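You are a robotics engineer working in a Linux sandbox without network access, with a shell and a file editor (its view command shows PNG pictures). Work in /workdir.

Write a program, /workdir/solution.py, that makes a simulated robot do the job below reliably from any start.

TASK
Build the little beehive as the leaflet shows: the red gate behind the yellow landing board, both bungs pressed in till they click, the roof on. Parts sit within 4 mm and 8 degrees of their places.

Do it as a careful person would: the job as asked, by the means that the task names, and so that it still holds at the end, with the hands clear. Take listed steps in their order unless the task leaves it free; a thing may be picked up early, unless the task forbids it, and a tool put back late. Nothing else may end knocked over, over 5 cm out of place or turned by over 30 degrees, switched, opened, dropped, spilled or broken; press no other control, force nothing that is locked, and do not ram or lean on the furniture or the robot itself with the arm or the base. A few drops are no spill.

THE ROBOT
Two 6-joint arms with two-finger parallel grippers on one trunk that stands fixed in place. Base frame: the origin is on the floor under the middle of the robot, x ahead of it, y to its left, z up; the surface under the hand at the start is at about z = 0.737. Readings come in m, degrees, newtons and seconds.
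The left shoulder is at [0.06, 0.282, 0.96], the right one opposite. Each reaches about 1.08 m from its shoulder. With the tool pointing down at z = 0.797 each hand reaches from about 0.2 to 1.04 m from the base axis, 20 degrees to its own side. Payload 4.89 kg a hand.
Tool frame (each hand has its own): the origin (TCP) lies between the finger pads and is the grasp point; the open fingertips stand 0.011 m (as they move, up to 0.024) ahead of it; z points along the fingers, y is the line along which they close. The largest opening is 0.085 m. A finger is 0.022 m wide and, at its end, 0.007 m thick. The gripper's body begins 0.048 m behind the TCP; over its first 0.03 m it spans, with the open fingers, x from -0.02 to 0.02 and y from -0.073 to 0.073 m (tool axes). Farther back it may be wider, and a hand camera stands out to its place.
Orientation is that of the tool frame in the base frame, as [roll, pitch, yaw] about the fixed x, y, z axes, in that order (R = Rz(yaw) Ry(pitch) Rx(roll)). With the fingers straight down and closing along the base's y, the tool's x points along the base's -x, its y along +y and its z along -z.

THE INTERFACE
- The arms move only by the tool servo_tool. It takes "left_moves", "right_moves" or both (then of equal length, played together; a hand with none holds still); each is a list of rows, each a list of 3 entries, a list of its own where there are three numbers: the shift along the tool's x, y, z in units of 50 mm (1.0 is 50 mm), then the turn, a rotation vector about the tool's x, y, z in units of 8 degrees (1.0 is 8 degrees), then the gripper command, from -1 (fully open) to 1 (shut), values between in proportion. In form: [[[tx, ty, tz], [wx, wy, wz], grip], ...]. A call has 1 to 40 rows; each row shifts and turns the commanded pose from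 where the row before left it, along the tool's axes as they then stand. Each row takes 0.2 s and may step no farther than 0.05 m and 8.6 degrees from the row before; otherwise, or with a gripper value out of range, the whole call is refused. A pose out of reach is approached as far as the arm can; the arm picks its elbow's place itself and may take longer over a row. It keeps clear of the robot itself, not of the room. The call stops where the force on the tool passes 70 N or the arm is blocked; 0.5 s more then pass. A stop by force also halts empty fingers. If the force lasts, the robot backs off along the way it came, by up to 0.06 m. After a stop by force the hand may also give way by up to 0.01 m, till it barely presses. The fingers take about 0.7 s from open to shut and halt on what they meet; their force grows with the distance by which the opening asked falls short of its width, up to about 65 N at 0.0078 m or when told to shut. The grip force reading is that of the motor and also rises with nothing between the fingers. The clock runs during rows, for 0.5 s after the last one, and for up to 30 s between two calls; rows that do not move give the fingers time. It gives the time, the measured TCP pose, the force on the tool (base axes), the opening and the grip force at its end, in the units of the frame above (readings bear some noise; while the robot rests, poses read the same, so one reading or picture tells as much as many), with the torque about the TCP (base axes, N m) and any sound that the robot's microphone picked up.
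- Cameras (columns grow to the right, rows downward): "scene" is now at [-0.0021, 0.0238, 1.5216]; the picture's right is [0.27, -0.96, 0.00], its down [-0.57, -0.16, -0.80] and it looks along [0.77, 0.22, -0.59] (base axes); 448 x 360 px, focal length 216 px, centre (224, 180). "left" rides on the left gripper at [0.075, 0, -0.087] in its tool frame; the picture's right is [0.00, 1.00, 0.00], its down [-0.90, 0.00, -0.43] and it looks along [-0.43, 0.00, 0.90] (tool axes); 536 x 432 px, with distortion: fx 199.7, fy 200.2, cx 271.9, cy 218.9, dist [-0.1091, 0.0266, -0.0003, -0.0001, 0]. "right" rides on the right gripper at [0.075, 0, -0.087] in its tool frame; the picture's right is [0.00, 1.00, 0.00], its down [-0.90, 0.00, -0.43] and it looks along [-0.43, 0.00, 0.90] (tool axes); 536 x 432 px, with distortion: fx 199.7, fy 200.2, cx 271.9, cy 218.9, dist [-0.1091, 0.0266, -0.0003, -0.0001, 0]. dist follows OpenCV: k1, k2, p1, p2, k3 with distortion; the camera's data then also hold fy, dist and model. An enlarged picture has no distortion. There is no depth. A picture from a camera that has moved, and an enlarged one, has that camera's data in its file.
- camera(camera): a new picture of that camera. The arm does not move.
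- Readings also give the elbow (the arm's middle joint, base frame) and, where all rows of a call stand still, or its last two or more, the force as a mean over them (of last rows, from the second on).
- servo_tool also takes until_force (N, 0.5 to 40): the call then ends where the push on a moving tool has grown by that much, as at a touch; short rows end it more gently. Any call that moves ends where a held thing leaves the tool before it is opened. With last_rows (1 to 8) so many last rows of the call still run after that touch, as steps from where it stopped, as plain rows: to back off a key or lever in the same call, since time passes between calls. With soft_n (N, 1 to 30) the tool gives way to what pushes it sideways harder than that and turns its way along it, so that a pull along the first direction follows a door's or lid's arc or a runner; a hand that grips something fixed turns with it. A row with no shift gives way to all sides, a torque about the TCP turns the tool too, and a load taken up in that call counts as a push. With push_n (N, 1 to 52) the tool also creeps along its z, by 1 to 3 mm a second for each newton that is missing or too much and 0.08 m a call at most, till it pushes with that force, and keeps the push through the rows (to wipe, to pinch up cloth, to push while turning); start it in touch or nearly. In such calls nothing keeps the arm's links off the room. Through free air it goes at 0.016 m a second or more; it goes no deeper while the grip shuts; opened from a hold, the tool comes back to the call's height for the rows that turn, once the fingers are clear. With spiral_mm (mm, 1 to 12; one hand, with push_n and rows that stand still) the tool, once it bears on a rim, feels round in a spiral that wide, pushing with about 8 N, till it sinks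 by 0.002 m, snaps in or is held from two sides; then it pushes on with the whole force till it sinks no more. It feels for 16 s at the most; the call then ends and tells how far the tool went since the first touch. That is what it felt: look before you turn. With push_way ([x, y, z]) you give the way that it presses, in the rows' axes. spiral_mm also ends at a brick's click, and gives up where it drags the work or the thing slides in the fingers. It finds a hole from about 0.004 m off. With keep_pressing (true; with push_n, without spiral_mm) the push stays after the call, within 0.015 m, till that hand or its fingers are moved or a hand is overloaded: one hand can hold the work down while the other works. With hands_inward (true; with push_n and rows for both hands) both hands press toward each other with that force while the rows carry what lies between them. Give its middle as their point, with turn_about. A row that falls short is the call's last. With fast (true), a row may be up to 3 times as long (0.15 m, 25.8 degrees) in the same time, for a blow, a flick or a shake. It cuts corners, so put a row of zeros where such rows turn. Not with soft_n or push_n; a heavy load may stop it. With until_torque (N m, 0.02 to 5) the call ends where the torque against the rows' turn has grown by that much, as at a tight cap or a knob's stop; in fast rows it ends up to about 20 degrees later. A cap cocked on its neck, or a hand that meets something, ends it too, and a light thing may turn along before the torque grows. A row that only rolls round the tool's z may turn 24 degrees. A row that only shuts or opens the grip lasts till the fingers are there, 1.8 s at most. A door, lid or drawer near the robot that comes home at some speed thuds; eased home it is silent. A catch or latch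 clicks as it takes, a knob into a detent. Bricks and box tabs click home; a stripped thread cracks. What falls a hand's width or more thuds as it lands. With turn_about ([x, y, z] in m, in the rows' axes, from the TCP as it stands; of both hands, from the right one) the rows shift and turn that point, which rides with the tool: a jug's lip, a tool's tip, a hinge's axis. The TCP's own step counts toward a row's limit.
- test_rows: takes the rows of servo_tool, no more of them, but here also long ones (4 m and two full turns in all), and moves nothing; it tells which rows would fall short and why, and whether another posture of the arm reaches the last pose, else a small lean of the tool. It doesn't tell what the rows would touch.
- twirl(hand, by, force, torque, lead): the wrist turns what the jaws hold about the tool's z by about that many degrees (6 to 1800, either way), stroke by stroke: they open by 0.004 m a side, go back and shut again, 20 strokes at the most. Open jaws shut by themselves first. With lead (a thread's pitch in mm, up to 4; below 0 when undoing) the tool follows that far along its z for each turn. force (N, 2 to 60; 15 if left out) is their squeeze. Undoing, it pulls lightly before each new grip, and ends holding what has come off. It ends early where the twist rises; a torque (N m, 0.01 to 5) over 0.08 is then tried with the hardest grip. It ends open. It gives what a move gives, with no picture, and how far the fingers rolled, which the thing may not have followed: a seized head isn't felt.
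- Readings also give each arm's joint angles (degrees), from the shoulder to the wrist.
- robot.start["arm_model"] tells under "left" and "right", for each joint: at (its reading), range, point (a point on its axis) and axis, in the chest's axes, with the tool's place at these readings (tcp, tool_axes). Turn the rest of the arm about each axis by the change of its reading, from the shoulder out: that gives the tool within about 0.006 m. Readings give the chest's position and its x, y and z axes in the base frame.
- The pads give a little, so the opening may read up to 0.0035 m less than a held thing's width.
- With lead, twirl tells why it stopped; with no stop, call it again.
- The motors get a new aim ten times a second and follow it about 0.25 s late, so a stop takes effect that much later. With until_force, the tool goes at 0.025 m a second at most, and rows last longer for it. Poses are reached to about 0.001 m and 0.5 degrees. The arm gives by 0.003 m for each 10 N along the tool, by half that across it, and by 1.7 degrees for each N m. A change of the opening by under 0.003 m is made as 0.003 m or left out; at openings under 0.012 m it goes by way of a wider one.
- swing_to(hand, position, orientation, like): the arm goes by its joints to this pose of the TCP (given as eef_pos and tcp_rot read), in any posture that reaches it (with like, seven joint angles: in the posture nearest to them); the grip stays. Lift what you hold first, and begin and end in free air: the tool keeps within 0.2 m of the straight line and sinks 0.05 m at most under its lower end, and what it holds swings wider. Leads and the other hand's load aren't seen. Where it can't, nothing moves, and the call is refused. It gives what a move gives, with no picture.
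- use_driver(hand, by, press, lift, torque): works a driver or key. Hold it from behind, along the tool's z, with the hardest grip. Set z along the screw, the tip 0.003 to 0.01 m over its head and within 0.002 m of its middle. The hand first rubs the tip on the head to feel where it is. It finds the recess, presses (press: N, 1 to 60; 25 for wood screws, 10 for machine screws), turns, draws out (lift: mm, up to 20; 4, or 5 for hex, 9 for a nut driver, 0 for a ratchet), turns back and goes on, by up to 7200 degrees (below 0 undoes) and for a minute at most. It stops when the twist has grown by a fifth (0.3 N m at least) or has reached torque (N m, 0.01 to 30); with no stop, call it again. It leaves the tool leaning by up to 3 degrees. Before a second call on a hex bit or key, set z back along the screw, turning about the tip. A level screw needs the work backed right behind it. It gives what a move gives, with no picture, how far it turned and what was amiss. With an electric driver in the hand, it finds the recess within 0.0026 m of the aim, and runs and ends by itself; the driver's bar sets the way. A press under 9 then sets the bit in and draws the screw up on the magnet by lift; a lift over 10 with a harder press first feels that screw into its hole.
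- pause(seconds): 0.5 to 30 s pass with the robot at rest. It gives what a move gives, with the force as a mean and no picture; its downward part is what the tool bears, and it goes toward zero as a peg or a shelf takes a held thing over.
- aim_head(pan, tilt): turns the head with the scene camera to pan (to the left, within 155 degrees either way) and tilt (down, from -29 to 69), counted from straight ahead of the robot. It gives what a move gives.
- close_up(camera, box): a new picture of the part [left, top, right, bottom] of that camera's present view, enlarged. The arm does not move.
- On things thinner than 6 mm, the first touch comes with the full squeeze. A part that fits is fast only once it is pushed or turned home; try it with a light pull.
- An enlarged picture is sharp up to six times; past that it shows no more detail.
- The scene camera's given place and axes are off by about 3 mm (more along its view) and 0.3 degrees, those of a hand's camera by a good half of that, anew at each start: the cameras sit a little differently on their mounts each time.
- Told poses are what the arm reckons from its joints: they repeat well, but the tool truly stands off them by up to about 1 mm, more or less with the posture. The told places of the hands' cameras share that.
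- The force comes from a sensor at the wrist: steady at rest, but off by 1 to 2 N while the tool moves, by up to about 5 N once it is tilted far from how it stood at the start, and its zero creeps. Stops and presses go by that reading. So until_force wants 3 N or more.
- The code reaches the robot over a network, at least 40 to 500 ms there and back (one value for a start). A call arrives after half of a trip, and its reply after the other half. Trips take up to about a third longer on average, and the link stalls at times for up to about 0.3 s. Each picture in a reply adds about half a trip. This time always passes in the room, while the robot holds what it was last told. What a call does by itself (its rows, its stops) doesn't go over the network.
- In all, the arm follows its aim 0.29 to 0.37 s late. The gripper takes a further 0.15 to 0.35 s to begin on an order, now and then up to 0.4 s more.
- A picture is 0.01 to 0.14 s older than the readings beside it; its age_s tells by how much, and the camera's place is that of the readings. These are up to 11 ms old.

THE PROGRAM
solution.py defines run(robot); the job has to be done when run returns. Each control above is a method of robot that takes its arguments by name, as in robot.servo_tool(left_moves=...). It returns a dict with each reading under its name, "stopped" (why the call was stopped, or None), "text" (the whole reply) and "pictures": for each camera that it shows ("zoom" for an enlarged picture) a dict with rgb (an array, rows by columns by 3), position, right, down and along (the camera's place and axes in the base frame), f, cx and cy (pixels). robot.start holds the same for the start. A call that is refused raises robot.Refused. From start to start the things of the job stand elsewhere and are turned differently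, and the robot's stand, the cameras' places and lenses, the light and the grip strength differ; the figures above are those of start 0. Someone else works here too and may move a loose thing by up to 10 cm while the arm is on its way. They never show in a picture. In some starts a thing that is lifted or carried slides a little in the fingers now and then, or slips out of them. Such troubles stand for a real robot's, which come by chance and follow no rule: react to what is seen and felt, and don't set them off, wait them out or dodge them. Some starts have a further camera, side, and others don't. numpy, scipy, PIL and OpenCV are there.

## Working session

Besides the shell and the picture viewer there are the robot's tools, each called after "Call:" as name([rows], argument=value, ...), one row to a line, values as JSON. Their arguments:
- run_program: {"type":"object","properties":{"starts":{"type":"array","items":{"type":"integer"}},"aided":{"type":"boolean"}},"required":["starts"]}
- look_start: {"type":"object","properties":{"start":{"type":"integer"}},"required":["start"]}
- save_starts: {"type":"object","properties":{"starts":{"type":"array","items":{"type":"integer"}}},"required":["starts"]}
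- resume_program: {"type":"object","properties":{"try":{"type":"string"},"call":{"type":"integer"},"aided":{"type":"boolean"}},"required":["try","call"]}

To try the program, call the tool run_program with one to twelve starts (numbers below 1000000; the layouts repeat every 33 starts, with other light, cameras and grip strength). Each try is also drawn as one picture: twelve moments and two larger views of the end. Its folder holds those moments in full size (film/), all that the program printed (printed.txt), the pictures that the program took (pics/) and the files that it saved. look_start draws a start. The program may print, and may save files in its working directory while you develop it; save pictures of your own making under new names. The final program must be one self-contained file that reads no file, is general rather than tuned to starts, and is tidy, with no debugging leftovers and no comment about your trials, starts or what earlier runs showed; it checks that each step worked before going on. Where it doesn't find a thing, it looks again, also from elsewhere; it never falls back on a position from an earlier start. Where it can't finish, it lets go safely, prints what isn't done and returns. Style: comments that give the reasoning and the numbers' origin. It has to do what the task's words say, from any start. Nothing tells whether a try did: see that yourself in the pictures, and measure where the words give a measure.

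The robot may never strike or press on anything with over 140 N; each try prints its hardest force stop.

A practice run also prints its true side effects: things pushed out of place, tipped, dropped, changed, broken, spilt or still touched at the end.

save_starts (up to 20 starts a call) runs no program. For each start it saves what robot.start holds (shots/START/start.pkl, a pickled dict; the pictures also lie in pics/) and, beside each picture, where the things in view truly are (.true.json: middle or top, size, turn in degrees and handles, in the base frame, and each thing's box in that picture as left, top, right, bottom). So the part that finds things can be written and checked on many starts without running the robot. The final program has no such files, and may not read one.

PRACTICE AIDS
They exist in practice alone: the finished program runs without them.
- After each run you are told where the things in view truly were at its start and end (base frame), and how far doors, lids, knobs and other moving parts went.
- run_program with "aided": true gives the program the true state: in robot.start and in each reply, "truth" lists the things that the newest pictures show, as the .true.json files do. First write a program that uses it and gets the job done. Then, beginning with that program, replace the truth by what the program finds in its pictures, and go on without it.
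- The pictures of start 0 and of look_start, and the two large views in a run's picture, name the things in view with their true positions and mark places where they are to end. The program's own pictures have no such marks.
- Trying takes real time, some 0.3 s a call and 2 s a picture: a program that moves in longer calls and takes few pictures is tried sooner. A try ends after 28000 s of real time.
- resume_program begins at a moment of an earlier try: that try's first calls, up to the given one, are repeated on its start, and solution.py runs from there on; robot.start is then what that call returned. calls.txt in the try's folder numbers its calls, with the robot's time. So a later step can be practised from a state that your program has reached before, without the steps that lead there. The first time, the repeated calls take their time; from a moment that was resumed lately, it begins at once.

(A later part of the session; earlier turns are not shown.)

```bash
cd /workdir && cat src/35_search.py src/40_reach.py src/50_grasps.py
```

```text
# ----------------------------------------------------------------------------
# Searching: things are found anywhere on the table by their colours and edges
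# ----------------------------------------------------------------------------

class Table:
    CELL = 5 * MM

    def __init__(self, view, height):
        """The top is made up of the large patches of the colour that is commonest in front of the robot."""
        self.height = height
        x, y = np.meshgrid(np.arange(0.2, 1.5, self.CELL), np.arange(-0.9, 1.1, self.CELL))
        pixels = view.project(np.stack([x, y, np.full_like(x, height)], -1))[0]
        level = np.log(sample(cv2.GaussianBlur(view.rgb, (0, 0), 1), pixels) + 6)
        tint = level[..., [0, 2]] - level[..., [1]]
        ahead = tint[(np.abs(x - 0.75) < 0.25) & (np.abs(y - 0.1) < 0.5)]
        likes = np.linalg.norm(ahead[::37, None] - ahead[::11], axis=2) < 0.05
        same = (np.linalg.norm(tint - ahead[::37][likes.sum(1).argmax()], axis=2) < 0.17) & view.inside(pixels, 0)
        labels = ndimage.label(ndimage.binary_opening(same, iterations=4))[0]
        areas = np.bincount(labels.ravel(), labels.ravel() > 0)
        top = areas[labels] >= 0.1 * areas.max()
        middle, size, yaw = cv2.minAreaRect(np.float32(np.c_[x[top], y[top]] / MM))
        self.thing = Thing("table", Shape([box(both(size[0] / 2), both(size[1] / 2), (-30, 0), "dark")],
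                                          [block(both(size[0] / 2 + 5), both(size[1] / 2 + 5), (-90, 0))]),
                           shift(z=height) @ place(*middle, 0, yaw))

    def margins(self, points):
        """How far points lie inside the top's edges."""
        return (self.thing.shape.high - np.abs(apply(inverse(self.thing.pose), points)))[..., :2].min(-1)

    def scatter(self, count, rng):
        return apply(self.thing.pose, rng.uniform(-1, 1, (count, 3)) * self.thing.shape.high)


class Evidence:
    """Maps of one view for the search: where each colour is, and where edges run in each direction."""

    WAYS = 12
    UNKNOWN = 0.35  # the worth of a pixel that something else explains, or that is out of view

    def __init__(self, view, others):
        self.view, self.maps = view, {}
        self.taken = np.zeros(view.rgb.shape[:2], bool)
        for thing in others:
            for colour in {solid.colour for solid in thing.shape.solids}:
                suits = True if thing.name == "leaflet" else view.colour_map(colour) > 0.3
                self.taken |= self._cover(thing, colour) & suits
        for part in view.robot_parts:
            self.taken |= self._cover(part, part.shape.solids[0].colour)

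    def _cover(self, thing, colour):
        mask = np.zeros(self.taken.shape, np.uint8)
        for solid in thing.shape.solids:
            pixels, depth = self.view.project(apply(thing.pose, solid.corners))
            if solid.colour == colour and depth.min() > 5 * MM:
                cv2.fillConvexPoly(mask, cv2.convexHull(np.rint(pixels).astype(np.int32)), 1)
        return cv2.dilate(mask, np.ones((3, 3))) > 0

    def edges(self):
        dy, dx = np.gradient(self.view.tones, axis=(0, 1))
        xx, xy, yy = (cv2.GaussianBlur(dots(a, b), (0, 0), 0.7) for a, b in ((dx, dx), (dx, dy), (dy, dy)))
        maps = []
        for angle in np.arange(self.WAYS) * np.pi / self.WAYS:
            c, s = np.float32([np.cos(angle), np.sin(angle)])
            lengthwise = c * c * xx + 2 * c * s * xy + s * s * yy
            clean = np.maximum(xx + yy - 10 * lengthwise, 0)  # nothing is left of edges over 18 degrees off
            maps.append(clean / (clean + 0.35 ** 2))
        return maps

    def layers(self, blur):
        """(colour maps, edge maps, pixels in a cell), blurred by so many pixels and with a border."""
        cell = max(1, int(blur / 1.5))
        size = (self.view.width // cell, self.view.height // cell)
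        reach = np.ones((1 + 2 * int(0.8 * blur),) * 2)

        def soften(image, width, border):
            small = cv2.resize(image[:size[1] * cell, :size[0] * cell], size, interpolation=cv2.INTER_AREA)
            return np.pad(cv2.GaussianBlur(small, (0, 0), width / cell), 1, constant_values=border)

        if blur not in self.maps:
            self.maps[blur] = (
                np.array([soften(np.where(self.taken, self.UNKNOWN, self.view.colour_map(colour)), 0.7 * blur, self.UNKNOWN)
                          for colour in COLOURS]),
                np.array([soften(cv2.dilate(edges, reach), 0.6 * blur, self.UNKNOWN) for edges in self.edges]), cell)
        return self.maps[blur]


class Looks:
    """What things that stand together show from each direction: points on their faces and on their edges."""

    COUNT = 64
    _turns = np.arange(300) * np.pi * (3 - np.sqrt(5))  # the golden angle spreads directions evenly
    _heights = np.linspace(-0.997, 0.997, 300)
    DIRECTIONS = np.c_[np.sqrt(1 - _heights ** 2) * np.cos(_turns), np.sqrt(1 - _heights ** 2) * np.sin(_turns), _heights]

    def __init__(self, things, rng):
        back = inverse(things[0].pose)
        self.things = [Thing(t.name, t.shape, back @ t.pose) for t in things]
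        corners = np.vstack([t.corners for t in self.things])
        self.corners = corners[ConvexHull(corners).vertices]
        self.middle = (corners.min(0) + corners.max(0)) / 2
        self.radius = np.linalg.norm(corners - self.middle, axis=1).max()
        self.rng = rng
        # Per direction and sample: a face point, its colour, an edge point, and a point 1 mm along that edge.
        self.samples = np.full((len(self.DIRECTIONS), self.COUNT, 10), np.nan, np.float32)

    def _learn(self, direction):
        eye = self.middle + 0.8 * self.DIRECTIONS[direction]
        view = View({"rgb": np.zeros((32, 32, 3)), "f": 10, "cx": 16, "cy": 16},
                    pose_of(frame_along(self.middle - eye), eye), None)
        faces, colours = face_points(self.things, eye, (), self.rng)
        found = outlines(self.things, [view], ())
        points = np.vstack([o.points for o in found])
        ahead = points + MM * np.vstack([o.thing.shape.tangents[o.index] @ o.thing.pose[:3, :3].T for o in found])
        shares = np.cumsum(np.concatenate([o.weights * np.sqrt(o.lengths) for o in found]))
        picks = np.searchsorted(shares, (np.arange(self.COUNT) + 0.5) / self.COUNT * shares[-1])
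        self.samples[direction] = np.c_[np.resize(np.c_[faces, colours], (self.COUNT, 4)), points[picks], ahead[picks]]

    def scores(self, turns, middles, evidence, tolerance):
        """0 to 1 for each guess: how well one view suits it."""
        view = evidence.view
        to_eye = np.einsum("ni,nij->nj", view.eye - middles, turns)
        directions = (to_eye @ self.DIRECTIONS.T).argmax(1)
        for direction in np.unique(directions):
            if np.isnan(self.samples[direction, 0, 0]):
                self._learn(direction)
        blur = tolerance * view.f / np.median(np.linalg.norm(to_eye, axis=1))
        colours, edges, cell = evidence.layers(1.5 ** round(np.log(np.clip(blur, 1, 25)) / np.log(1.5)))
        axes = np.float32(turns.transpose(0, 2, 1) @ view.pose[:3, :3])
        origins = np.float32((middles - turns @ self.middle - view.eye) @ view.pose[:3, :3])[:, None]

        def project(points):
            local = points @ axes + origins
            return local[..., :2] / np.maximum(local[..., 2:], 0.01) * np.float32(view.f)

        def read(maps, layer, pixels):
            column, row = (np.clip((pixels[..., i] + (view.centre[i] + 0.5)) / cell + 1, 0, maps.shape[2 - i] - 1).astype(int)
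                           for i in (0, 1))
            return maps[layer.astype(int) % len(maps), row, column].mean(1)

        samples = self.samples[directions]
        on_edges = project(samples[..., 4:7])
        run = project(samples[..., 7:]) - on_edges
        ways = np.rint(np.arctan2(run[..., 1], run[..., 0]) * evidence.WAYS / np.pi)
        return read(colours, samples[..., 3], project(samples[..., :3])) * (0.1 + 0.9 * read(edges, ways, on_edges))


def face_points(things, eye, others, rng, rays=900):
    """Points that the eye sees of the things' faces, with the numbers of their colours."""
    corners = np.vstack([t.corners for t in things])
    middle = (corners.min(0) + corners.max(0)) / 2
    axes = frame_along(middle - eye)
    local = (corners - eye) @ axes
    flat = local[:, :2] / np.maximum(local[:, 2:], 0.03)
    aims = eye + np.c_[rng.uniform(flat.min(0), flat.max(0), (rays, 2)), np.ones(rays)] @ axes.T
    entries = np.hstack([t.shape.entries(apply(inverse(t.pose), eye), apply(inverse(t.pose), aims)) for t in things])
    colours = np.array([COLOURS.index(solid.colour) for t in things for solid in t.shape.solids])[entries.argmin(1)]
    seen = np.isfinite(entries.min(1))
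    points = eye + (aims - eye) * np.where(seen, entries.min(1), 1)[:, None]
    for other in others:
        if other not in things:
            back = inverse(other.pose)
            seen &= ~other.shape.hides(apply(back, eye), apply(back, points))
    return points[seen], colours[seen]


def colour_share(things, views, others):
    """The share of the things' visible faces that has their colour in the pictures."""
    suits = []
    for view in views:
        points, colours = face_points(things, view.eye, [*others, *view.robot_parts], np.random.default_rng(0))
        pixels = view.project(points)[0]
        for colour in np.unique(colours):
            column, row = np.rint(pixels[(colours == colour) & view.inside(pixels, 0)]).astype(int).T
            suits += list(likeness(view.rgb[row, column], COLOURS[colour]))
    return np.mean(suits) if suits else 0.0


def guesses(things, views, others, table, rng, fallen):
    """The likeliest poses of things that stand on the table as one body, or lie on it any way up if fallen.

    Thousands of random guesses are scored; the best breed nearby ones, while
    the maps that they are scored on get sharper.
    """
    looks = Looks(things, rng)
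    evidence = [Evidence(view, others) for view in views]
    rise = looks.middle[2] - looks.corners[:, 2].min()
    middles = table.scatter(200000, rng) + UP * (15 * MM if fallen else rise)
    wanted = {solid.colour for thing in things for solid in thing.shape.solids}
    promise = np.full(len(middles), 1e-9)
    for each in evidence:
        colour = np.max([each.view.colour_map(c) for c in wanted], axis=0) * ~each.taken
        pixels, depth = each.view.project(middles)
        seen = each.view.inside(pixels, 0)
        if seen.any():
            width = 1 + 2 * int(0.25 * looks.radius * each.view.f / np.median(depth[seen]))
            promise[seen] += cv2.blur(colour, (width, width))[tuple(pixels[seen, ::-1].astype(int).T)] ** 2
    count = 8000
    middles = middles[rng.choice(len(middles), count, p=promise / promise.sum())]
    turns = Rotation.from_rotvec(rng.uniform(0, 2 * np.pi, (count, 1)) * UP).as_matrix()
    if fallen:
        turns = turns @ rng.choice(things[0].shape.rests, count)
        turns[::2] = Rotation.from_quat(rng.normal(size=(count // 2, 4))).as_matrix()  # it may lean on something
    tilting = np.array([fallen, fallen, 1.0])
    for tolerance in np.geomspace(min(0.12 * looks.radius, 12 * MM), 1.5 * MM, 8 if fallen else 6):
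        middles[:, 2] = table.height - (turns[:, 2] @ (looks.corners - looks.middle).T).min(1)
        scores = sum(looks.scores(turns, middles, each, tolerance) for each in evidence) * (table.margins(middles) > 0)
        order = np.argsort(-scores)[:3000]
        turns, middles = turns[order], middles[order]
        # One guess is kept for each neighbourhood, so that a wrong favourite cannot crowd out the rest.
        marks = np.c_[middles, turns.reshape(-1, 9) * looks.radius / 2]
        kept, left = [], np.arange(len(marks))
        while len(left) and len(kept) < 100:
            kept.append(left[0])
            left = left[np.linalg.norm(marks[left] - marks[left[0]], axis=1) > max(2.5 * tolerance, 10 * MM)]
        best = [pose_of(R, p - R @ looks.middle) for R, p in zip(turns[kept], middles[kept])]
        parents = np.repeat(kept, np.linspace(60, 15, len(kept)).astype(int))
        steps = rng.normal(size=(len(parents), 6)) * 1.3 * tolerance * (np.diff(parents, prepend=-1) == 0)[:, None]
        turns = Rotation.from_rotvec(steps[:, 3:] * tilting * 1.5 / looks.radius).as_matrix() @ turns[parents]
        middles = middles[parents] + steps[:, :3]
    return best


def search(things, views, others, table, rng, fallen=False, tries=4):
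    """Put things where they suit the views best. Returns how well that is (0 to 1)."""
    others = [other for other in others if other not in things]
    doubt = spread(3, 2, 4, 4) if fallen else spread(3, 0.05, 0.02, 2)
    results = []
    for pose in guesses(things, views, others, table, rng, fallen)[:tries]:
        put(things, pose)
        align(things, views, others, doubt, rng)
        refine([(things, doubt)], views, others, (2.0, 1.2, 0.8), fixed_views=True)
        results.append((agreement(things, views, others)[0] * colour_share(things, views, others), things[0].pose))
    note('search', things[0].name, fallen, [round(float(r[0]), 2) for r in results])  #D
    quality, pose = max(results, key=lambda result: result[0])
    put(things, pose)
    return quality


# ----------------------------------------------------------------------------
# Clearance between boxes and balls
# ----------------------------------------------------------------------------

FAR = 0.06  # larger gaps are not told apart


def blocks_of(things):
    """The things' clearance boxes in the room, as (poses, half sizes)."""
    things = [t for t in things if t.pose is not None]
    return (np.concatenate([t.pose @ t.shape.block_poses for t in things]),
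            np.concatenate([t.shape.block_halves for t in things]))


def point_gaps(points, blocks):
    """Distances from points (..., 3) to each box."""
    poses, halves = blocks
    axes = poses[:, :3, :3].transpose(1, 0, 2).reshape(3, -1)
    origins = np.einsum("mi,mij->mj", poses[:, :3, 3], poses[:, :3, :3])
    local = (points @ axes).reshape(*points.shape[:-1], len(poses), 3) - origins
    beyond = np.maximum(np.abs(local) - halves, 0)
    return np.sqrt(dots(beyond, beyond))


def shape_gaps(shape, poses, blocks, far=FAR):
    """For each pose of a shape, its least gap to the boxes (by separating axes; below 0 they overlap)."""
    own = poses[:, None] @ shape.block_poses
    radii = np.linalg.norm(shape.block_halves, axis=1)
    n, k, m = np.nonzero(point_gaps(own[..., :3, 3], blocks) - radii[:, None] < far)
    A, B, a, b = own[n, k], blocks[0][m], shape.block_halves[k], blocks[1][m]
    C = A[:, :3, :3].transpose(0, 2, 1) @ B[:, :3, :3]
    t = np.einsum("nij,ni->nj", A[:, :3, :3], B[:, :3, 3] - A[:, :3, 3])
    size = np.abs(C)
    gaps = np.maximum((np.abs(t) - a - np.einsum("nij,nj->ni", size, b)).max(1, initial=-1),
                      (np.abs(np.einsum("ni,nij->nj", t, C)) - b - np.einsum("nij,ni->nj", size, a)).max(1, initial=-1))
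    for i, j in itertools.product(range(3), range(3)):
        i1, i2, j1, j2 = (i + 1) % 3, (i + 2) % 3, (j + 1) % 3, (j + 2) % 3
        length = np.sqrt(np.maximum(1 - C[:, i, j] ** 2, 1e-6))
        gap = (np.abs(t[:, i2] * C[:, i1, j] - t[:, i1] * C[:, i2, j]) - a[:, i1] * size[:, i2, j]
               - a[:, i2] * size[:, i1, j] - b[:, j1] * size[:, i, j2] - b[:, j2] * size[:, i, j1]) / length
        gaps = np.where(length > 0.05, np.maximum(gaps, gap), gaps)
    least = np.full(len(poses), far)
    np.minimum.at(least, n, gaps)
    return least


# ----------------------------------------------------------------------------
# The arm's geometry
# ----------------------------------------------------------------------------

class Linkage:
    """Closed-form kinematics of one arm, for the posture that it starts in (elbow up).

    A stance is (heading, out, height, pitch, bend, roll): the heading of the
    arm's plane, the first wrist joint's place in that plane, and the three
    wrist angles, in radians and metres. The way between two stances that are
    within the limits is within them too. Lengths are those of the arm model.
    """

    UPPER, FORE, WRIST, TOOL = 0.425, 0.392, 0.1, 0.242
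    LONGEST = 0.803  # the elbow stays 21 degrees short of straight, where it still moves precisely

    def __init__(self, base):
        self.base = np.array(base)
        self.aside = -0.134 * np.sign(base[1])

    @staticmethod
    def _axes(heading_):
        zero = np.zeros_like(heading_)
        return (np.stack([np.cos(heading_), np.sin(heading_), zero], -1),
                np.stack([-np.sin(heading_), np.cos(heading_), zero], -1))

    def stances(self, poses):
        x, z = poses[..., :3, 0], poses[..., :3, 2]
        wrist = poses[..., :3, 3] - self.TOOL * z - self.base
        distance = np.maximum(np.hypot(wrist[..., 0], wrist[..., 1]), 0.135)
        heading_ = np.arctan2(wrist[..., 1], wrist[..., 0]) - np.arcsin(self.aside / distance)
        out, side = self._axes(heading_)
        link = unit(np.cross(z, side))
        joint = wrist - self.WRIST * link
        return np.stack([heading_, dots(joint, out), joint[..., 2], np.arctan2(link[..., 2], dots(link, out)),
                         np.arcsin(np.clip(dots(z, side), -1, 1)),
                         np.arctan2(dots(np.cross(-link, x), z), dots(-link, x))], -1)

    def _frames(self, stances):
        heading_, reach, height, pitch, bend, roll = (stances[..., i, None] for i in range(6))
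        out, side = self._axes(heading_[..., 0])
        link = np.cos(pitch) * out + np.sin(pitch) * UP
        z = np.cos(bend) * np.cross(side, link) + np.sin(bend) * side
        x = -np.cos(roll) * link - np.sin(roll) * np.cross(z, link)
        return out, side, self.base + reach * out + height * UP, link, x, z

    def poses(self, stances):
        _, side, joint, link, x, z = self._frames(stances)
        T = np.zeros(stances.shape[:-1] + (4, 4))
        T[..., :3, :] = np.stack([x, np.cross(z, x), z, joint + self.aside * side + self.WRIST * link + self.TOOL * z], -1)
        T[..., 3, 3] = 1
        return T

    def allows(self, stances, spare=0.0):
        """Whether stances keep off the joints' ends and the wrist's singularity, with `spare` metres of reach."""
        heading_, reach, height, pitch, bend, roll = np.moveaxis(stances, -1, 0)
        length = np.hypot(reach, height)
        return ((np.abs(heading_) < 1.7) & (reach > 0.1) & (length > 0.25) & (length < self.LONGEST - spare)
                & (pitch > -1.4) & (pitch < 2.0) & (np.abs(bend) < 1.25) & (np.abs(roll) < np.radians(172) - 10 * spare))

    def reaches(self, poses, spare=0.0):
        return self.allows(self.stances(poses), spare)

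    def links(self, poses):
        """The arm's links as (one end, other end, radius)."""
        stances = self.stances(poses)
        out, side, joint, link, _, z = self._frames(stances)
        reach, height = stances[..., 1, None], stances[..., 2, None]
        length = np.hypot(reach, height)
        cos = (self.UPPER ** 2 + length ** 2 - self.FORE ** 2) / (2 * self.UPPER * length)
        rise = np.arctan2(height, reach) + np.arccos(np.clip(cos, -1, 1))
        elbow = self.base + self.UPPER * (np.cos(rise) * out + np.sin(rise) * UP)
        aside = self.aside * side
        wrist = joint + aside + self.WRIST * link
        return [(self.base + aside, elbow + aside, 0.06), (elbow, joint, 0.05),
                (joint - 0.15 * aside, joint + aside, 0.044), (joint + aside - 0.025 * link, wrist, 0.044),
                (wrist - 0.025 * z, wrist + 0.09 * z, 0.044)]

    def balls(self, poses):
        """The links as strings of balls: (middles, radii)."""
        middles, radii = [], []
        for (a, b, radius), count in zip(self.links(poses), (7, 9, 5, 4, 4)):
            middles += [a + (b - a) * t for t in np.linspace(0, 1, count)]
            radii += [1.1 * radius] * count
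        return np.stack(middles, -2), np.array(radii)

    def link_gaps(self, poses, blocks):
        """For each tool pose, the least gap of forearm and wrist to the boxes, less 10 mm for their rough shapes."""
        middles, radii = self.balls(poses)
        return (point_gaps(middles[:, 7:], blocks) - radii[7:, None]).min((1, 2)) - 10 * MM

    def gaps(self, poses, opening, blocks):
        return np.minimum(self.link_gaps(poses, blocks), shape_gaps(hand_shape(round(opening / MM)), poses, blocks))


# ----------------------------------------------------------------------------
# How each kind of part can be held, and where it belongs
# ----------------------------------------------------------------------------

def pinch(closing, tip, lean, width, cost):
    """Two grasps (camera on either side) as (tool pose in the part's frame, width, cost).

    The fingers close along a level direction (`closing`, degrees from x). The
    middle of their tips is at `tip`: (along the closing direction, across it,
    height) in millimetres. They come from above, leaning toward +across.
    """
    T = (turn("z", closing) @ place(*tip) @ turn("x", 180 - lean) @ shift(z=-tip_reach(width * MM)))
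    return [(T @ turn("z", roll), width * MM, cost) for roll in (90, -90)]


def lean_cost(lean):
    return (abs(lean) / 45) ** 2 if abs(lean) < 60 else 1.8 + (abs(lean) - 60) / 60


def edge_grasps(closing, width, half, bottom, top, depths, spots, under=True):
    """Grasps over the edges of an upright board; depths maps a grasp's depth to its cost."""
    grasps = []
    for (depth, cost), across, lean in itertools.product(depths.items(), spots, range(-60, 61, 15)):
        # Of a leaning pad, 22 mm wide with rounded corners, one corner goes deepest.
        height = top - depth + 8 * abs(np.sin(np.radians(lean)))
        grasps += pinch(closing, (0, across, height), lean, width, cost + lean_cost(lean) + (across / half) ** 2)
    depth = max(depths)
    for side, part, slant in itertools.product(SIGNS, (0.2, 0.45, 0.7), (-30, 0, 30)):
        lean = side * 90 + slant
        grasps += pinch(closing, (0, side * (half - depth), top + part * (bottom - top)), lean, width, 1.5 + lean_cost(lean))
    for part, slant in itertools.product((-0.5, 0, 0.5) if under else (), (-30, 0, 30)):
        grasps += pinch(closing, (0, part * half, bottom + depth), 180 + slant, width, 4.0)
    return grasps


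def span_grasps(closing, width, tips, leans, cost, along=0):
    return [g for tip in tips for lean in leans
            for g in pinch(closing, (along, *tip), lean, width, cost + lean_cost(lean - np.mean(leans)))]


class Kind:
    """What parts of one kind have in common.

    travel: how far above its seat the part first meets its guides.
    narrows: heights above the seat where it enters further guides.
    turns: the turns about z under which it looks and fits the same.
    """

    def __init__(self, shape, grasps, travel, narrows=(), turns=(0, 180)):
        self.shape, self.travel, self.turns = shape, travel * MM, turns
        self.narrows = [self.travel] + [n * MM for n in narrows]
        poses, widths, costs = (np.array(column) for column in zip(*grasps))
        free = np.zeros(len(poses), bool)
        for width in np.unique(widths):  # only the pads may touch the part
            rows = widths == width
            free[rows] = shape_gaps(hand_shape(round(width / MM) + 2), poses[rows],
                                    (shape.block_poses, shape.block_halves), 2 * MM) > 0.5 * MM
        self.grasps, self.widths, self.costs = poses[free], widths[free], costs[free]

    def blindness(self, grasps):
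        """0 to 1: a hand's camera that stands right over the part cannot see how its lower end meets the guides."""
        eyes = (grasps @ np.array([75 * MM, 0, -87 * MM, 1]))[:, :2]
        return ramp(np.maximum(self.shape.low[:2] - eyes, eyes - self.shape.high[:2]).max(1), 30 * MM, 10 * MM)


def kinds_of_parts():
    wall = {26: 0.0, 20: 0.4}
    # In the hive the outermost frame and the feeder leave the fingers little
    # room, so there are shallow grasps too.
    bar = {19: 0.0, 12: 0.5, 9: 1.0}
    slants = range(-45, 46, 15)
    long_grasps = edge_grasps(90, 10, 105, 0, 115, wall, (-86, -71, -47, -22, 0, 22, 41, 71, 86))
    bar_spots = range(-48, 49, 12)
    knob = [g for lean, tip in ((0, (-15, 69)), (-15, (-13.7, 70)), (-30, (-12.7, 71)), (-45, (-11, 72)), (-60, (-8.7, 73)))
            for g in pinch(0, (0, *tip), lean, 12, lean_cost(lean + 15))]
    # A gate that lies is taken by its long edges, from whichever face is up.
    heights = range(15, 76, 10)
    lying = [g for depth, cost in ((8, 2.0), (4, 2.5), (1, 3.2)) for side in SIGNS
             for g in span_grasps(0, 44, [(-side * depth, z) for z in heights], [side * 90 + s for s in slants], cost)]
    feeder = edge_grasps(0, 34, 47, -98, 0, {19: 0.0, 12: 0.5, 9: 1.0}, range(-32, 33, 8))
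    return {
        "end wall": Kind(end_wall_shape(), edge_grasps(0, 10, 52, 0, 115, wall, range(-36, 37, 9)), POST_TOP - FLOOR_TOP),
        "plain long wall": Kind(long_wall_shape(False), long_grasps, POST_TOP - FLOOR_TOP, turns=(0,)),
        "numbered long wall": Kind(long_wall_shape(True), long_grasps, POST_TOP - FLOOR_TOP, turns=(0,)),
        "gate": Kind(gate_shape(), knob + lying, 60, turns=(0,)),
        "frame": Kind(frame_shape(), edge_grasps(0, 16, 54.5, -98, 0, bar, bar_spots, under=False), 99, (13,)),
        "excluder": Kind(excluder_shape(), edge_grasps(0, 6, 54, -110, 0, bar, bar_spots, under=False), 111, (13,)),
        "feeder": Kind(feeder_shape(), feeder, 99, (33, 13)),
        "crown board": Kind(crown_shape(), [g for lean in slants for g in pinch(
            90, (0, 0, 9.5 + 11 * abs(np.sin(np.radians(lean)))), lean, 14, lean_cost(lean))], PIN_TOP - POST_TOP),
        "bung": Kind(bung_shape(), [g for closing in range(0, 180, 15) for lean in (-30, -15, 0, 15, 30) for g in pinch(
            closing, (0, 0, 9 + 11 * abs(np.sin(np.radians(lean)))), lean, 32, 3 * lean_cost(lean))], 7,
                     turns=tuple(range(0, 360, 30))),
        "roof": Kind(roof_shape(), [g for lean in slants for g in pinch(
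            90, (0, 0, 68.5 + 11 * abs(np.sin(np.radians(lean)))), lean, 16, 2 * lean_cost(lean))], 26),
    }
```

```bash
cd /workdir && cat src/60_robot.py src/70_room.py
```

```text
# ----------------------------------------------------------------------------
# The robot: cameras and arms
# ----------------------------------------------------------------------------

class Setback(Exception):
    """A step did not work out; the job looks again and plans anew."""


def told_pose(picture):
    axes = np.c_[picture["right"], picture["down"], picture["along"]]
    return pose_of(Rotation.from_matrix(axes).as_matrix(), picture["position"])


class Camera:
    SHARPEST = 6  # enlargement past which no detail is gained

    def __init__(self, body, name, doubt, arm=None):
        picture = body.robot.start["pictures"][name]
        self.body, self.name, self.doubt, self.arm = body, name, doubt, arm
        self.size = np.array(picture["rgb"].shape[1::-1])
        self.f, self.centre = picture["f"], np.array([picture["cx"], picture["cy"]])
        self.k1, self.k2 = picture.get("dist", (0, 0))[:2]
        self.mount = inverse(self.holder) @ told_pose(picture)

    @property
    def holder(self):
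        return self.arm.pose if self.arm else np.eye(4)

    @property
    def pose(self):
        return self.holder @ self.mount

    def adopt(self, view, doubt):
        """Take over the corrected pose of a view that was taken from where the camera is now."""
        self.mount, self.doubt = inverse(self.holder) @ view.pose, doubt

    def pixels(self, points):
        local = apply(inverse(self.pose), points)
        flat = local[:, :2] / np.maximum(local[:, 2:], 0.02)
        r2 = np.minimum(dots(flat, flat), 4)[:, None]
        return np.clip(flat * (1 + self.k1 * r2 + self.k2 * r2 ** 2) * self.f + self.centre, 0, self.size)

    def look(self, points, tiles=1):
        """An enlarged view that holds the points, put together from tiles x tiles pictures."""
        pixels = self.pixels(points)
        low, high = pixels.min(0), pixels.max(0)
        share = np.clip(1.1 * ((high - low) / self.size).max(), tiles / self.SHARPEST, 1)
        size = (share * self.size / tiles).astype(int)
        corner = np.clip((low + high - tiles * size) / 2, 0, self.size - tiles * size).astype(int)
        first, *rest = (self._enlarge(corner + size * tile, size) for tile in np.ndindex(tiles, tiles))
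        whole = np.tile(first["rgb"], (tiles, tiles, 1))
        for picture in rest:
            offset = np.float32([[1, 0, first["cx"] - picture["cx"]], [0, 1, first["cy"] - picture["cy"]]])
            cv2.warpAffine(picture["rgb"], offset, whole.shape[1::-1], whole, borderMode=cv2.BORDER_TRANSPARENT)
        view = View(dict(first, rgb=whole), self.pose, self.doubt.copy(), self.body.visible_parts(self.arm))
        view.arms, view.own = [(a.pose, a.opening) for a in self.body.arms], self.body.arms.index(self.arm) if self.arm else None  #D
        return view

    def _enlarge(self, corner, size):
        edges = [int(v) for v in (*corner, *(corner + size))]
        return self.body.robot.close_up(camera=self.name, box=edges)["pictures"]["zoom"]


@functools.lru_cache(maxsize=None)
def rod_shape(length, radius):
    return Shape([Solid(circle(0, 0, -radius, radius, 8), circle(0, 0, length + radius, radius, 8), "white")],
                 [block(both(radius), both(radius), (-radius, length + radius))], with_edges=False)


class Arm:
    def __init__(self, body, side):
        self.body, self.side = body, side
        start = body.robot.start
        self.linkage = Linkage(np.add(start["chest position"], start["arm_model"][side]["point"][0]))
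        self.outward = np.sign(self.linkage.base[1])
        # Parked here, the arm hides nothing of the table from the head and leaves the other arm room.
        self.parking = shift(0.5, 0.55 * self.outward, 1.17) @ turn("y", 180)
        self.held = self.hold = self.width = None  # the part in the fingers, its pose in the tool frame, its width
        self.bias = np.zeros(6)  # the step from the told pose to where the pictures put the tool
        self.asked = WIDEST
        self.read(start)
        self.camera = Camera(body, side, spread(2, 2, 0.2, 0.2), self)

    def read(self, reply):
        self.told = pose_of(Rotation.from_euler("xyz", reply[self.side + "_tcp_rot"], degrees=True).as_matrix(),
                            reply[self.side + "_eef_pos"])
        self.force = np.array(reply[self.side + "_force"])
        self.opening = float(np.clip(reply[self.side + "_grip_width"], 0, WIDEST))
        self.rebias(self.bias)

    def rebias(self, bias):
        self.bias = bias
        self.pose = nudge(bias, self.told[:3, 3]) @ self.told
        if self.held:
            self.held.pose = self.pose @ self.hold

    def locate(self, view):
        """Take the tool's pose, and with it the hold, from a fitted view of its camera."""
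        pose = view.pose @ inverse(self.camera.mount)
        if self.held:
            self.hold = inverse(pose) @ self.held.pose
        self.rebias(step_between(self.told, pose, self.told[:3, 3]))

    def take(self, part, grasp):
        self.held, self.hold, self.width = part, inverse(grasp), self.opening
        part.carrier, part.pose = self, self.pose @ self.hold

    def calibrate_camera(self, rng):
        """The camera sits up to 3 mm off its told place; the fingertips in its picture show by how much."""
        tips = Thing("fingertips", fingertips_shape(self.opening), self.pose)
        view = self.camera.look(tips.corners)
        view.robot_parts = []
        align_view(view, [tips], [], 1.7, rng)
        refine([([tips], spread(0.05, 0.05, 0.01, 0.01))], [view], [], (0.6, 0.4, 0.3, 0.2))
        note('tips', self.side, agreement([tips], [view], []), (inverse(self.pose) @ view.pose)[:3, 3] * 1000); snap('tips', [view], [tips])  #D
        if agreement([tips], [view], [])[0] > 0.4:
            self.camera.adopt(view, spread(1, 1, 0.2, 0.2))

    def hand(self):
        return Thing("hand", hand_shape(round(self.opening / MM)), self.pose)

    def limbs(self, pose=None):
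        return [Thing("link", rod_shape(round(np.linalg.norm(b - a) / MM), round(radius / MM)),
                      pose_of(frame_along(b - a), a))
                for a, b, radius in self.linkage.links(self.pose if pose is None else pose)]

    def follow(self, poses, rest=0, **options):
        """Lead the tool through the poses, then let it rest for some rows. Returns why it stopped early, or None.

        Rows count from the measured pose, so that the arm's steady sag does not add up.
        """
        told = np.array([nudge(-self.bias, T[:3, 3]) @ T for T in (self.pose, *poses)])
        grip = float(1 - 2 * self.asked / WIDEST)
        rows = [[(T[:3, 3] / 0.05).tolist(), (Rotation.from_matrix(T[:3, :3]).as_rotvec(degrees=True) / 8).tolist(), grip]
                for T in inverse(told[:-1]) @ told[1:]] + [[[0, 0, 0], [0, 0, 0], grip]] * rest
        for first in range(0, len(rows), 40):
            reply = self.body.robot.servo_tool(**{self.side + "_moves": rows[first:first + 40]}, **options)
            self.body.hear(reply)
            moved(self, poses, len(rows), options, reply)  #D
            if self.held and self.opening < 0.5 * self.width:
                part, self.held = self.held, None
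                part.carrier, part.fallen = None, True
                raise Setback(f"the {part.name} slipped out of the fingers")
            if reply["stopped"]:
                return reply["stopped"]
        return None

    def glide(self, target, stride=15 * MM, **options):
        return self.follow(line(self.pose, target, stride), rest=1, **options)

    def settle(self, target, points, within):
        """Go to a pose close by, again and again till the points (tool frame) are sideways within so many metres."""
        for _ in range(4):
            if np.linalg.norm((apply(target, points) - apply(self.pose, points))[:, :2], axis=1).max() < within:
                break
            self.glide(target, 4 * MM)

    def set_fingers(self, opening):
        self.asked = float(np.clip(opening, 0, WIDEST))
        self.follow([], rest=3)


class Body:
    """The robot's arms and cameras."""

    def __init__(self, robot):
        self.robot, self.clicks = robot, 0
        self.arms = [Arm(self, "left"), Arm(self, "right")]
        self.head = Camera(self, "scene", spread(4, 4, 0.35, 0.35))

    def hear(self, reply):
        for arm in self.arms:
            arm.read(reply)
        self.clicks += "click" in str(reply.get("sound", ""))

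    def other(self, arm):
        return self.arms[arm is self.arms[0]]

    def visible_parts(self, seen_from):
        """The parts of the robot that may hide something from a hand's camera, or from the head's."""
        return [part for arm in self.arms for part in [arm.hand()] + ([] if arm is seen_from else arm.limbs())]


# ----------------------------------------------------------------------------
# What is known of the things on the table
# ----------------------------------------------------------------------------

STANDING = spread(3, 0.3, 0.03, 1.5)  # doubt about a thing that stands on the table
LOOSE = spread(2, 2, 1.5, 1.5)  # about a part in a rack, in the hive or in the fingers
SEEN = 0.5  # a thing counts as seen where this share of its outline is borne out


class Part(Thing):
    def __init__(self, name, kind, pose, carrier=None):
        super().__init__(name, kind.shape, pose)
        self.kind, self.carrier = kind, carrier
        self.home, self.anchors = None, []  # its pose in the hive, and the parts there that guide it

    def seat(self):
        """Where it belongs, as the parts that guide it stand now."""
        first, *rest = (anchor.pose @ inverse(anchor.home) @ self.home for anchor in self.anchors)
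        return nudge(step_between(first, rest[0], first[:3, 3]) / 2, first[:3, 3]) @ first if rest else first

    def surroundings(self):
        """Points around the mouth of its guides."""
        low, high = self.shape.low - 25 * MM, self.shape.high + 25 * MM
        return apply(self.seat(), [(x, y, self.shape.low[2] + self.kind.travel)
                                   for x in (low[0], high[0]) for y in (low[1], high[1])])


class Room:
    def __init__(self, body):
        self.body, self.rng = body, np.random.default_rng(0)
        kinds = kinds_of_parts()
        self.floor, self.wall_rack, self.frame_rack, self.stand, self.leaflet = fixtures = [
            Thing(name, shape, place()) for name, shape in (
                ("hive floor", floor_shape()), ("wall rack", wall_rack_shape()), ("frame rack", frame_rack_shape()),
                ("gate's stand", stand_shape()), ("leaflet", leaflet_shape()))]
        self.floor.home = place()
        kit = [("end wall", place(i * 68, 45, 8, 90), self.wall_rack) for i in SIGNS]
        kit += [("plain long wall", place(0, 0, 8), self.wall_rack), ("numbered long wall", place(0, -45, 8), self.wall_rack),
                ("gate", place(z=8), self.stand)]
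        kit += [(name, place(x, 0, 126), self.frame_rack)
                for name, x in zip(["frame"] * 5 + ["excluder", "feeder"], RACK_NOTCHES)]
        kit += [(name, place(), None) for name in ("crown board", "bung", "bung", "roof")]
        self.parts = [Part(name, kinds[name], pose, carrier) for name, pose, carrier in kit]
        self.everything = fixtures + self.parts
        self.unseen = set(self.everything)
        self.trunk = Thing("trunk", Shape([box((-300, 150), both(200), (0, 1700), "dark")],
                                          [block((-300, 150), both(200), (0, 1700))], with_edges=False), place())
        self.table = None

    def named(self, name):
        return [part for part in self.parts if part.name == name]

    def known(self, without=()):
        return [thing for thing in self.everything if thing not in self.unseen and thing not in without]

    def group(self, base, without=()):
        """A thing with all that stands in it."""
        return [base] + [part for part in self.parts if part.carrier is base and part not in without]

    def obstacles(self, without=()):
        return self.known(without) + [self.table.thing, self.trunk]

    def overview(self):
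        """The head's view of all that the arms can reach, and a little more."""
        corners = [(x, y, z) for x in (0.4, 1.2) for y in (-0.5, 0.8) for z in (0.74, 0.8)]
        return self.body.head.look(np.array(corners), tiles=2)

    def take_stock(self, views):
        """Check the things on the table against the views, and search for those that are not where they were."""
        bases = [self.wall_rack, self.frame_rack, *self.named("roof"), self.floor, *self.named("crown board"),
                 self.leaflet, self.stand, *self.parts]  # large things first: what they explain is left out after them
        bases = list(dict.fromkeys(bases))
        for base in bases:
            if base.carrier is None and base not in self.unseen and not self._still_there(self.group(base), views):
                self.unseen |= set(self.group(base))
        for base in bases:
            if base.carrier is None and base in self.unseen:
                things = self.group(base)
                if base is self.stand and len(things) > 1:
                    if not self._search(things, views, 0.62):  # the gate may have been left beside its stand
                        things[1].carrier, things[1].fallen = None, True
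                        self._search(things[1:], views)
                        self._search(things[:1], views)
                else:
                    self._search(things, views)
        snap('stock', views, self.known())  #D

    def _still_there(self, things, views):
        before = things[0].pose
        refine([(things, LOOSE / 2 if things[0].fallen else STANDING / 2)], views, self.known(), (1.5, 0.8), fixed_views=True)
        share, length = agreement(things, views, self.known())
        note('still', things[0].name, round(share, 2), round(length, 2))  #D
        put(things, before)
        return share > 1.2 * SEEN or length < 0.5 * things[0].shape.radius

    def _search(self, things, views, least=0.4):
        found = search(things, views, self.known(), self.table, self.rng, things[0].fallen) > least
        if found:
            self.unseen -= set(things)
        return found

    def measure_height(self, base, view):
        """Fit a thing, found by the head at a guessed height, to a hand's view. Returns whether it was seen."""
        things, start, results = self.group(base), base.pose, []
        ray = base.middle - self.body.head.pose[:3, 3]
        for rise in np.linspace(-15, 15, 5) * MM:
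            put(things, shift(*ray / ray[2] * rise) @ start)
            align(things, [view], self.known(), spread(5, 3, 0.02, 0.7), self.rng)
            refine([(things, spread(3, 3, 0.2, 1))], [view], self.known(), fixed_views=True)
            results.append((agreement(things, [view], self.known())[0], base.pose))
        share, pose = max(results, key=lambda result: result[0])
        note('height', base.name, [round(float(r[0]), 2) for r in results], pose[:3, 3] * 1000)  #D
        put(things, pose if share > SEEN else start)
        return share > SEEN

    def calibrate_head(self, bases, hand_views, head_views):
        """Find the table's height and the head camera's true pose from things that hands and head have both seen."""
        self.table.height = np.median([base.pose[2, 3] for base in bases])
        shifts = []
        for base, view in zip(bases, head_views):
            put(self.group(base), shift(*base.pose[:2, 3], self.table.height) @ turn("z", heading(base.pose)))
            align_view(view, self.group(base), self.known(), 6, self.rng)
            shifts.append(view.eye - view.told[:3, 3])
        for view in head_views:
            view.pose, view.doubt = shift(*np.median(shifts, axis=0)) @ view.told, head_views[0].doubt
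        refine([(self.group(base), STANDING) for base in bases], hand_views + head_views, self.known(),
               (3.0, 2.5, 2.0, 1.5, 1.0, 0.7, 0.5, 0.4))
        note('head', np.array(shifts).ravel() * 1000, six(step_between(head_views[0].told, head_views[0].pose, head_views[0].eye)), self.table.height, [[round(float(agreement(self.group(b), [v], self.known())[0]), 2) for v in vs] for b, *vs in zip(bases, hand_views, head_views)])  #D
        self.body.head.adopt(head_views[0], spread(1, 1, 0.03, 0.03))

    def study(self, arms, part, base, points, doubt=LOOSE):
        """Fit a part, and the rack or hive at which it is, to new close-ups from these arms and the head.

        The arms learn from this where they truly stand. Raises Setback if either is not seen.
        """
        for arm in arms:
            arm.rebias(np.zeros(6))
        views = [arm.camera.look(points) for arm in arms] + [self.body.head.look(points)]
        known = self.known()
        for t in known: t.before = t.pose  #D
        bodies = [([part], doubt)] + ([(self.group(base, [part]), STANDING)] if base else [])
        self._lock_on(bodies, views, known)
        guides = [anchor for anchor in part.anchors if base and anchor.carrier is base]
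        if guides:  # walls and crown board have some play of their own
            bodies[1] = self.group(base, [part, *guides]), STANDING
            bodies += [([guide], spread(0.5, 0.2, 0.2, 0.2)) for guide in guides]
        covariance = refine(bodies, views, known, (0.8, 0.5, 0.35, 0.3))
        shares = [agreement(things, views, known)[0] for things, _ in bodies[:2]]
        studied(self, arms, part, base, views, shares, covariance)  #D
        for share, (things, _) in zip(shares, bodies):
            if share < SEEN:
                raise Setback(f"the {things[0].name} is not where it was")
        for arm, view in zip(arms, views):
            arm.locate(view)

    def _lock_on(self, bodies, views, known):
        """Bring bodies and views close enough together for a plain fit."""
        for things, doubt in bodies[::-1]:
            start, results = things[0].pose, []
            for width in (0, 1, 3):
                put(things, start)
                wide = doubt * max(width, 1)
                if width:
                    align(things, views, known, wide, self.rng)
                poses = [view.pose for view in views]
                refine([(things, wide)], views, known, (2.0, 1.4, 1.0, 0.6), fixed_views=things is not bodies[-1][0])
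                results.append((agreement(things, views, known)[0] - 0.01 * width, things[0].pose, [v.pose for v in views]))
                for view, pose in zip(views, poses):
                    view.pose = pose
                if results[-1][0] > (0.9, 0.75, 0, 0)[width]:
                    break
            note('lock', things[0].name, [round(float(r[0]), 2) for r in results])  #D
            _, pose, poses = max(results, key=lambda result: result[0])
            put(things, pose)
            for view, pose in zip(views, poses):
                view.pose = pose
```

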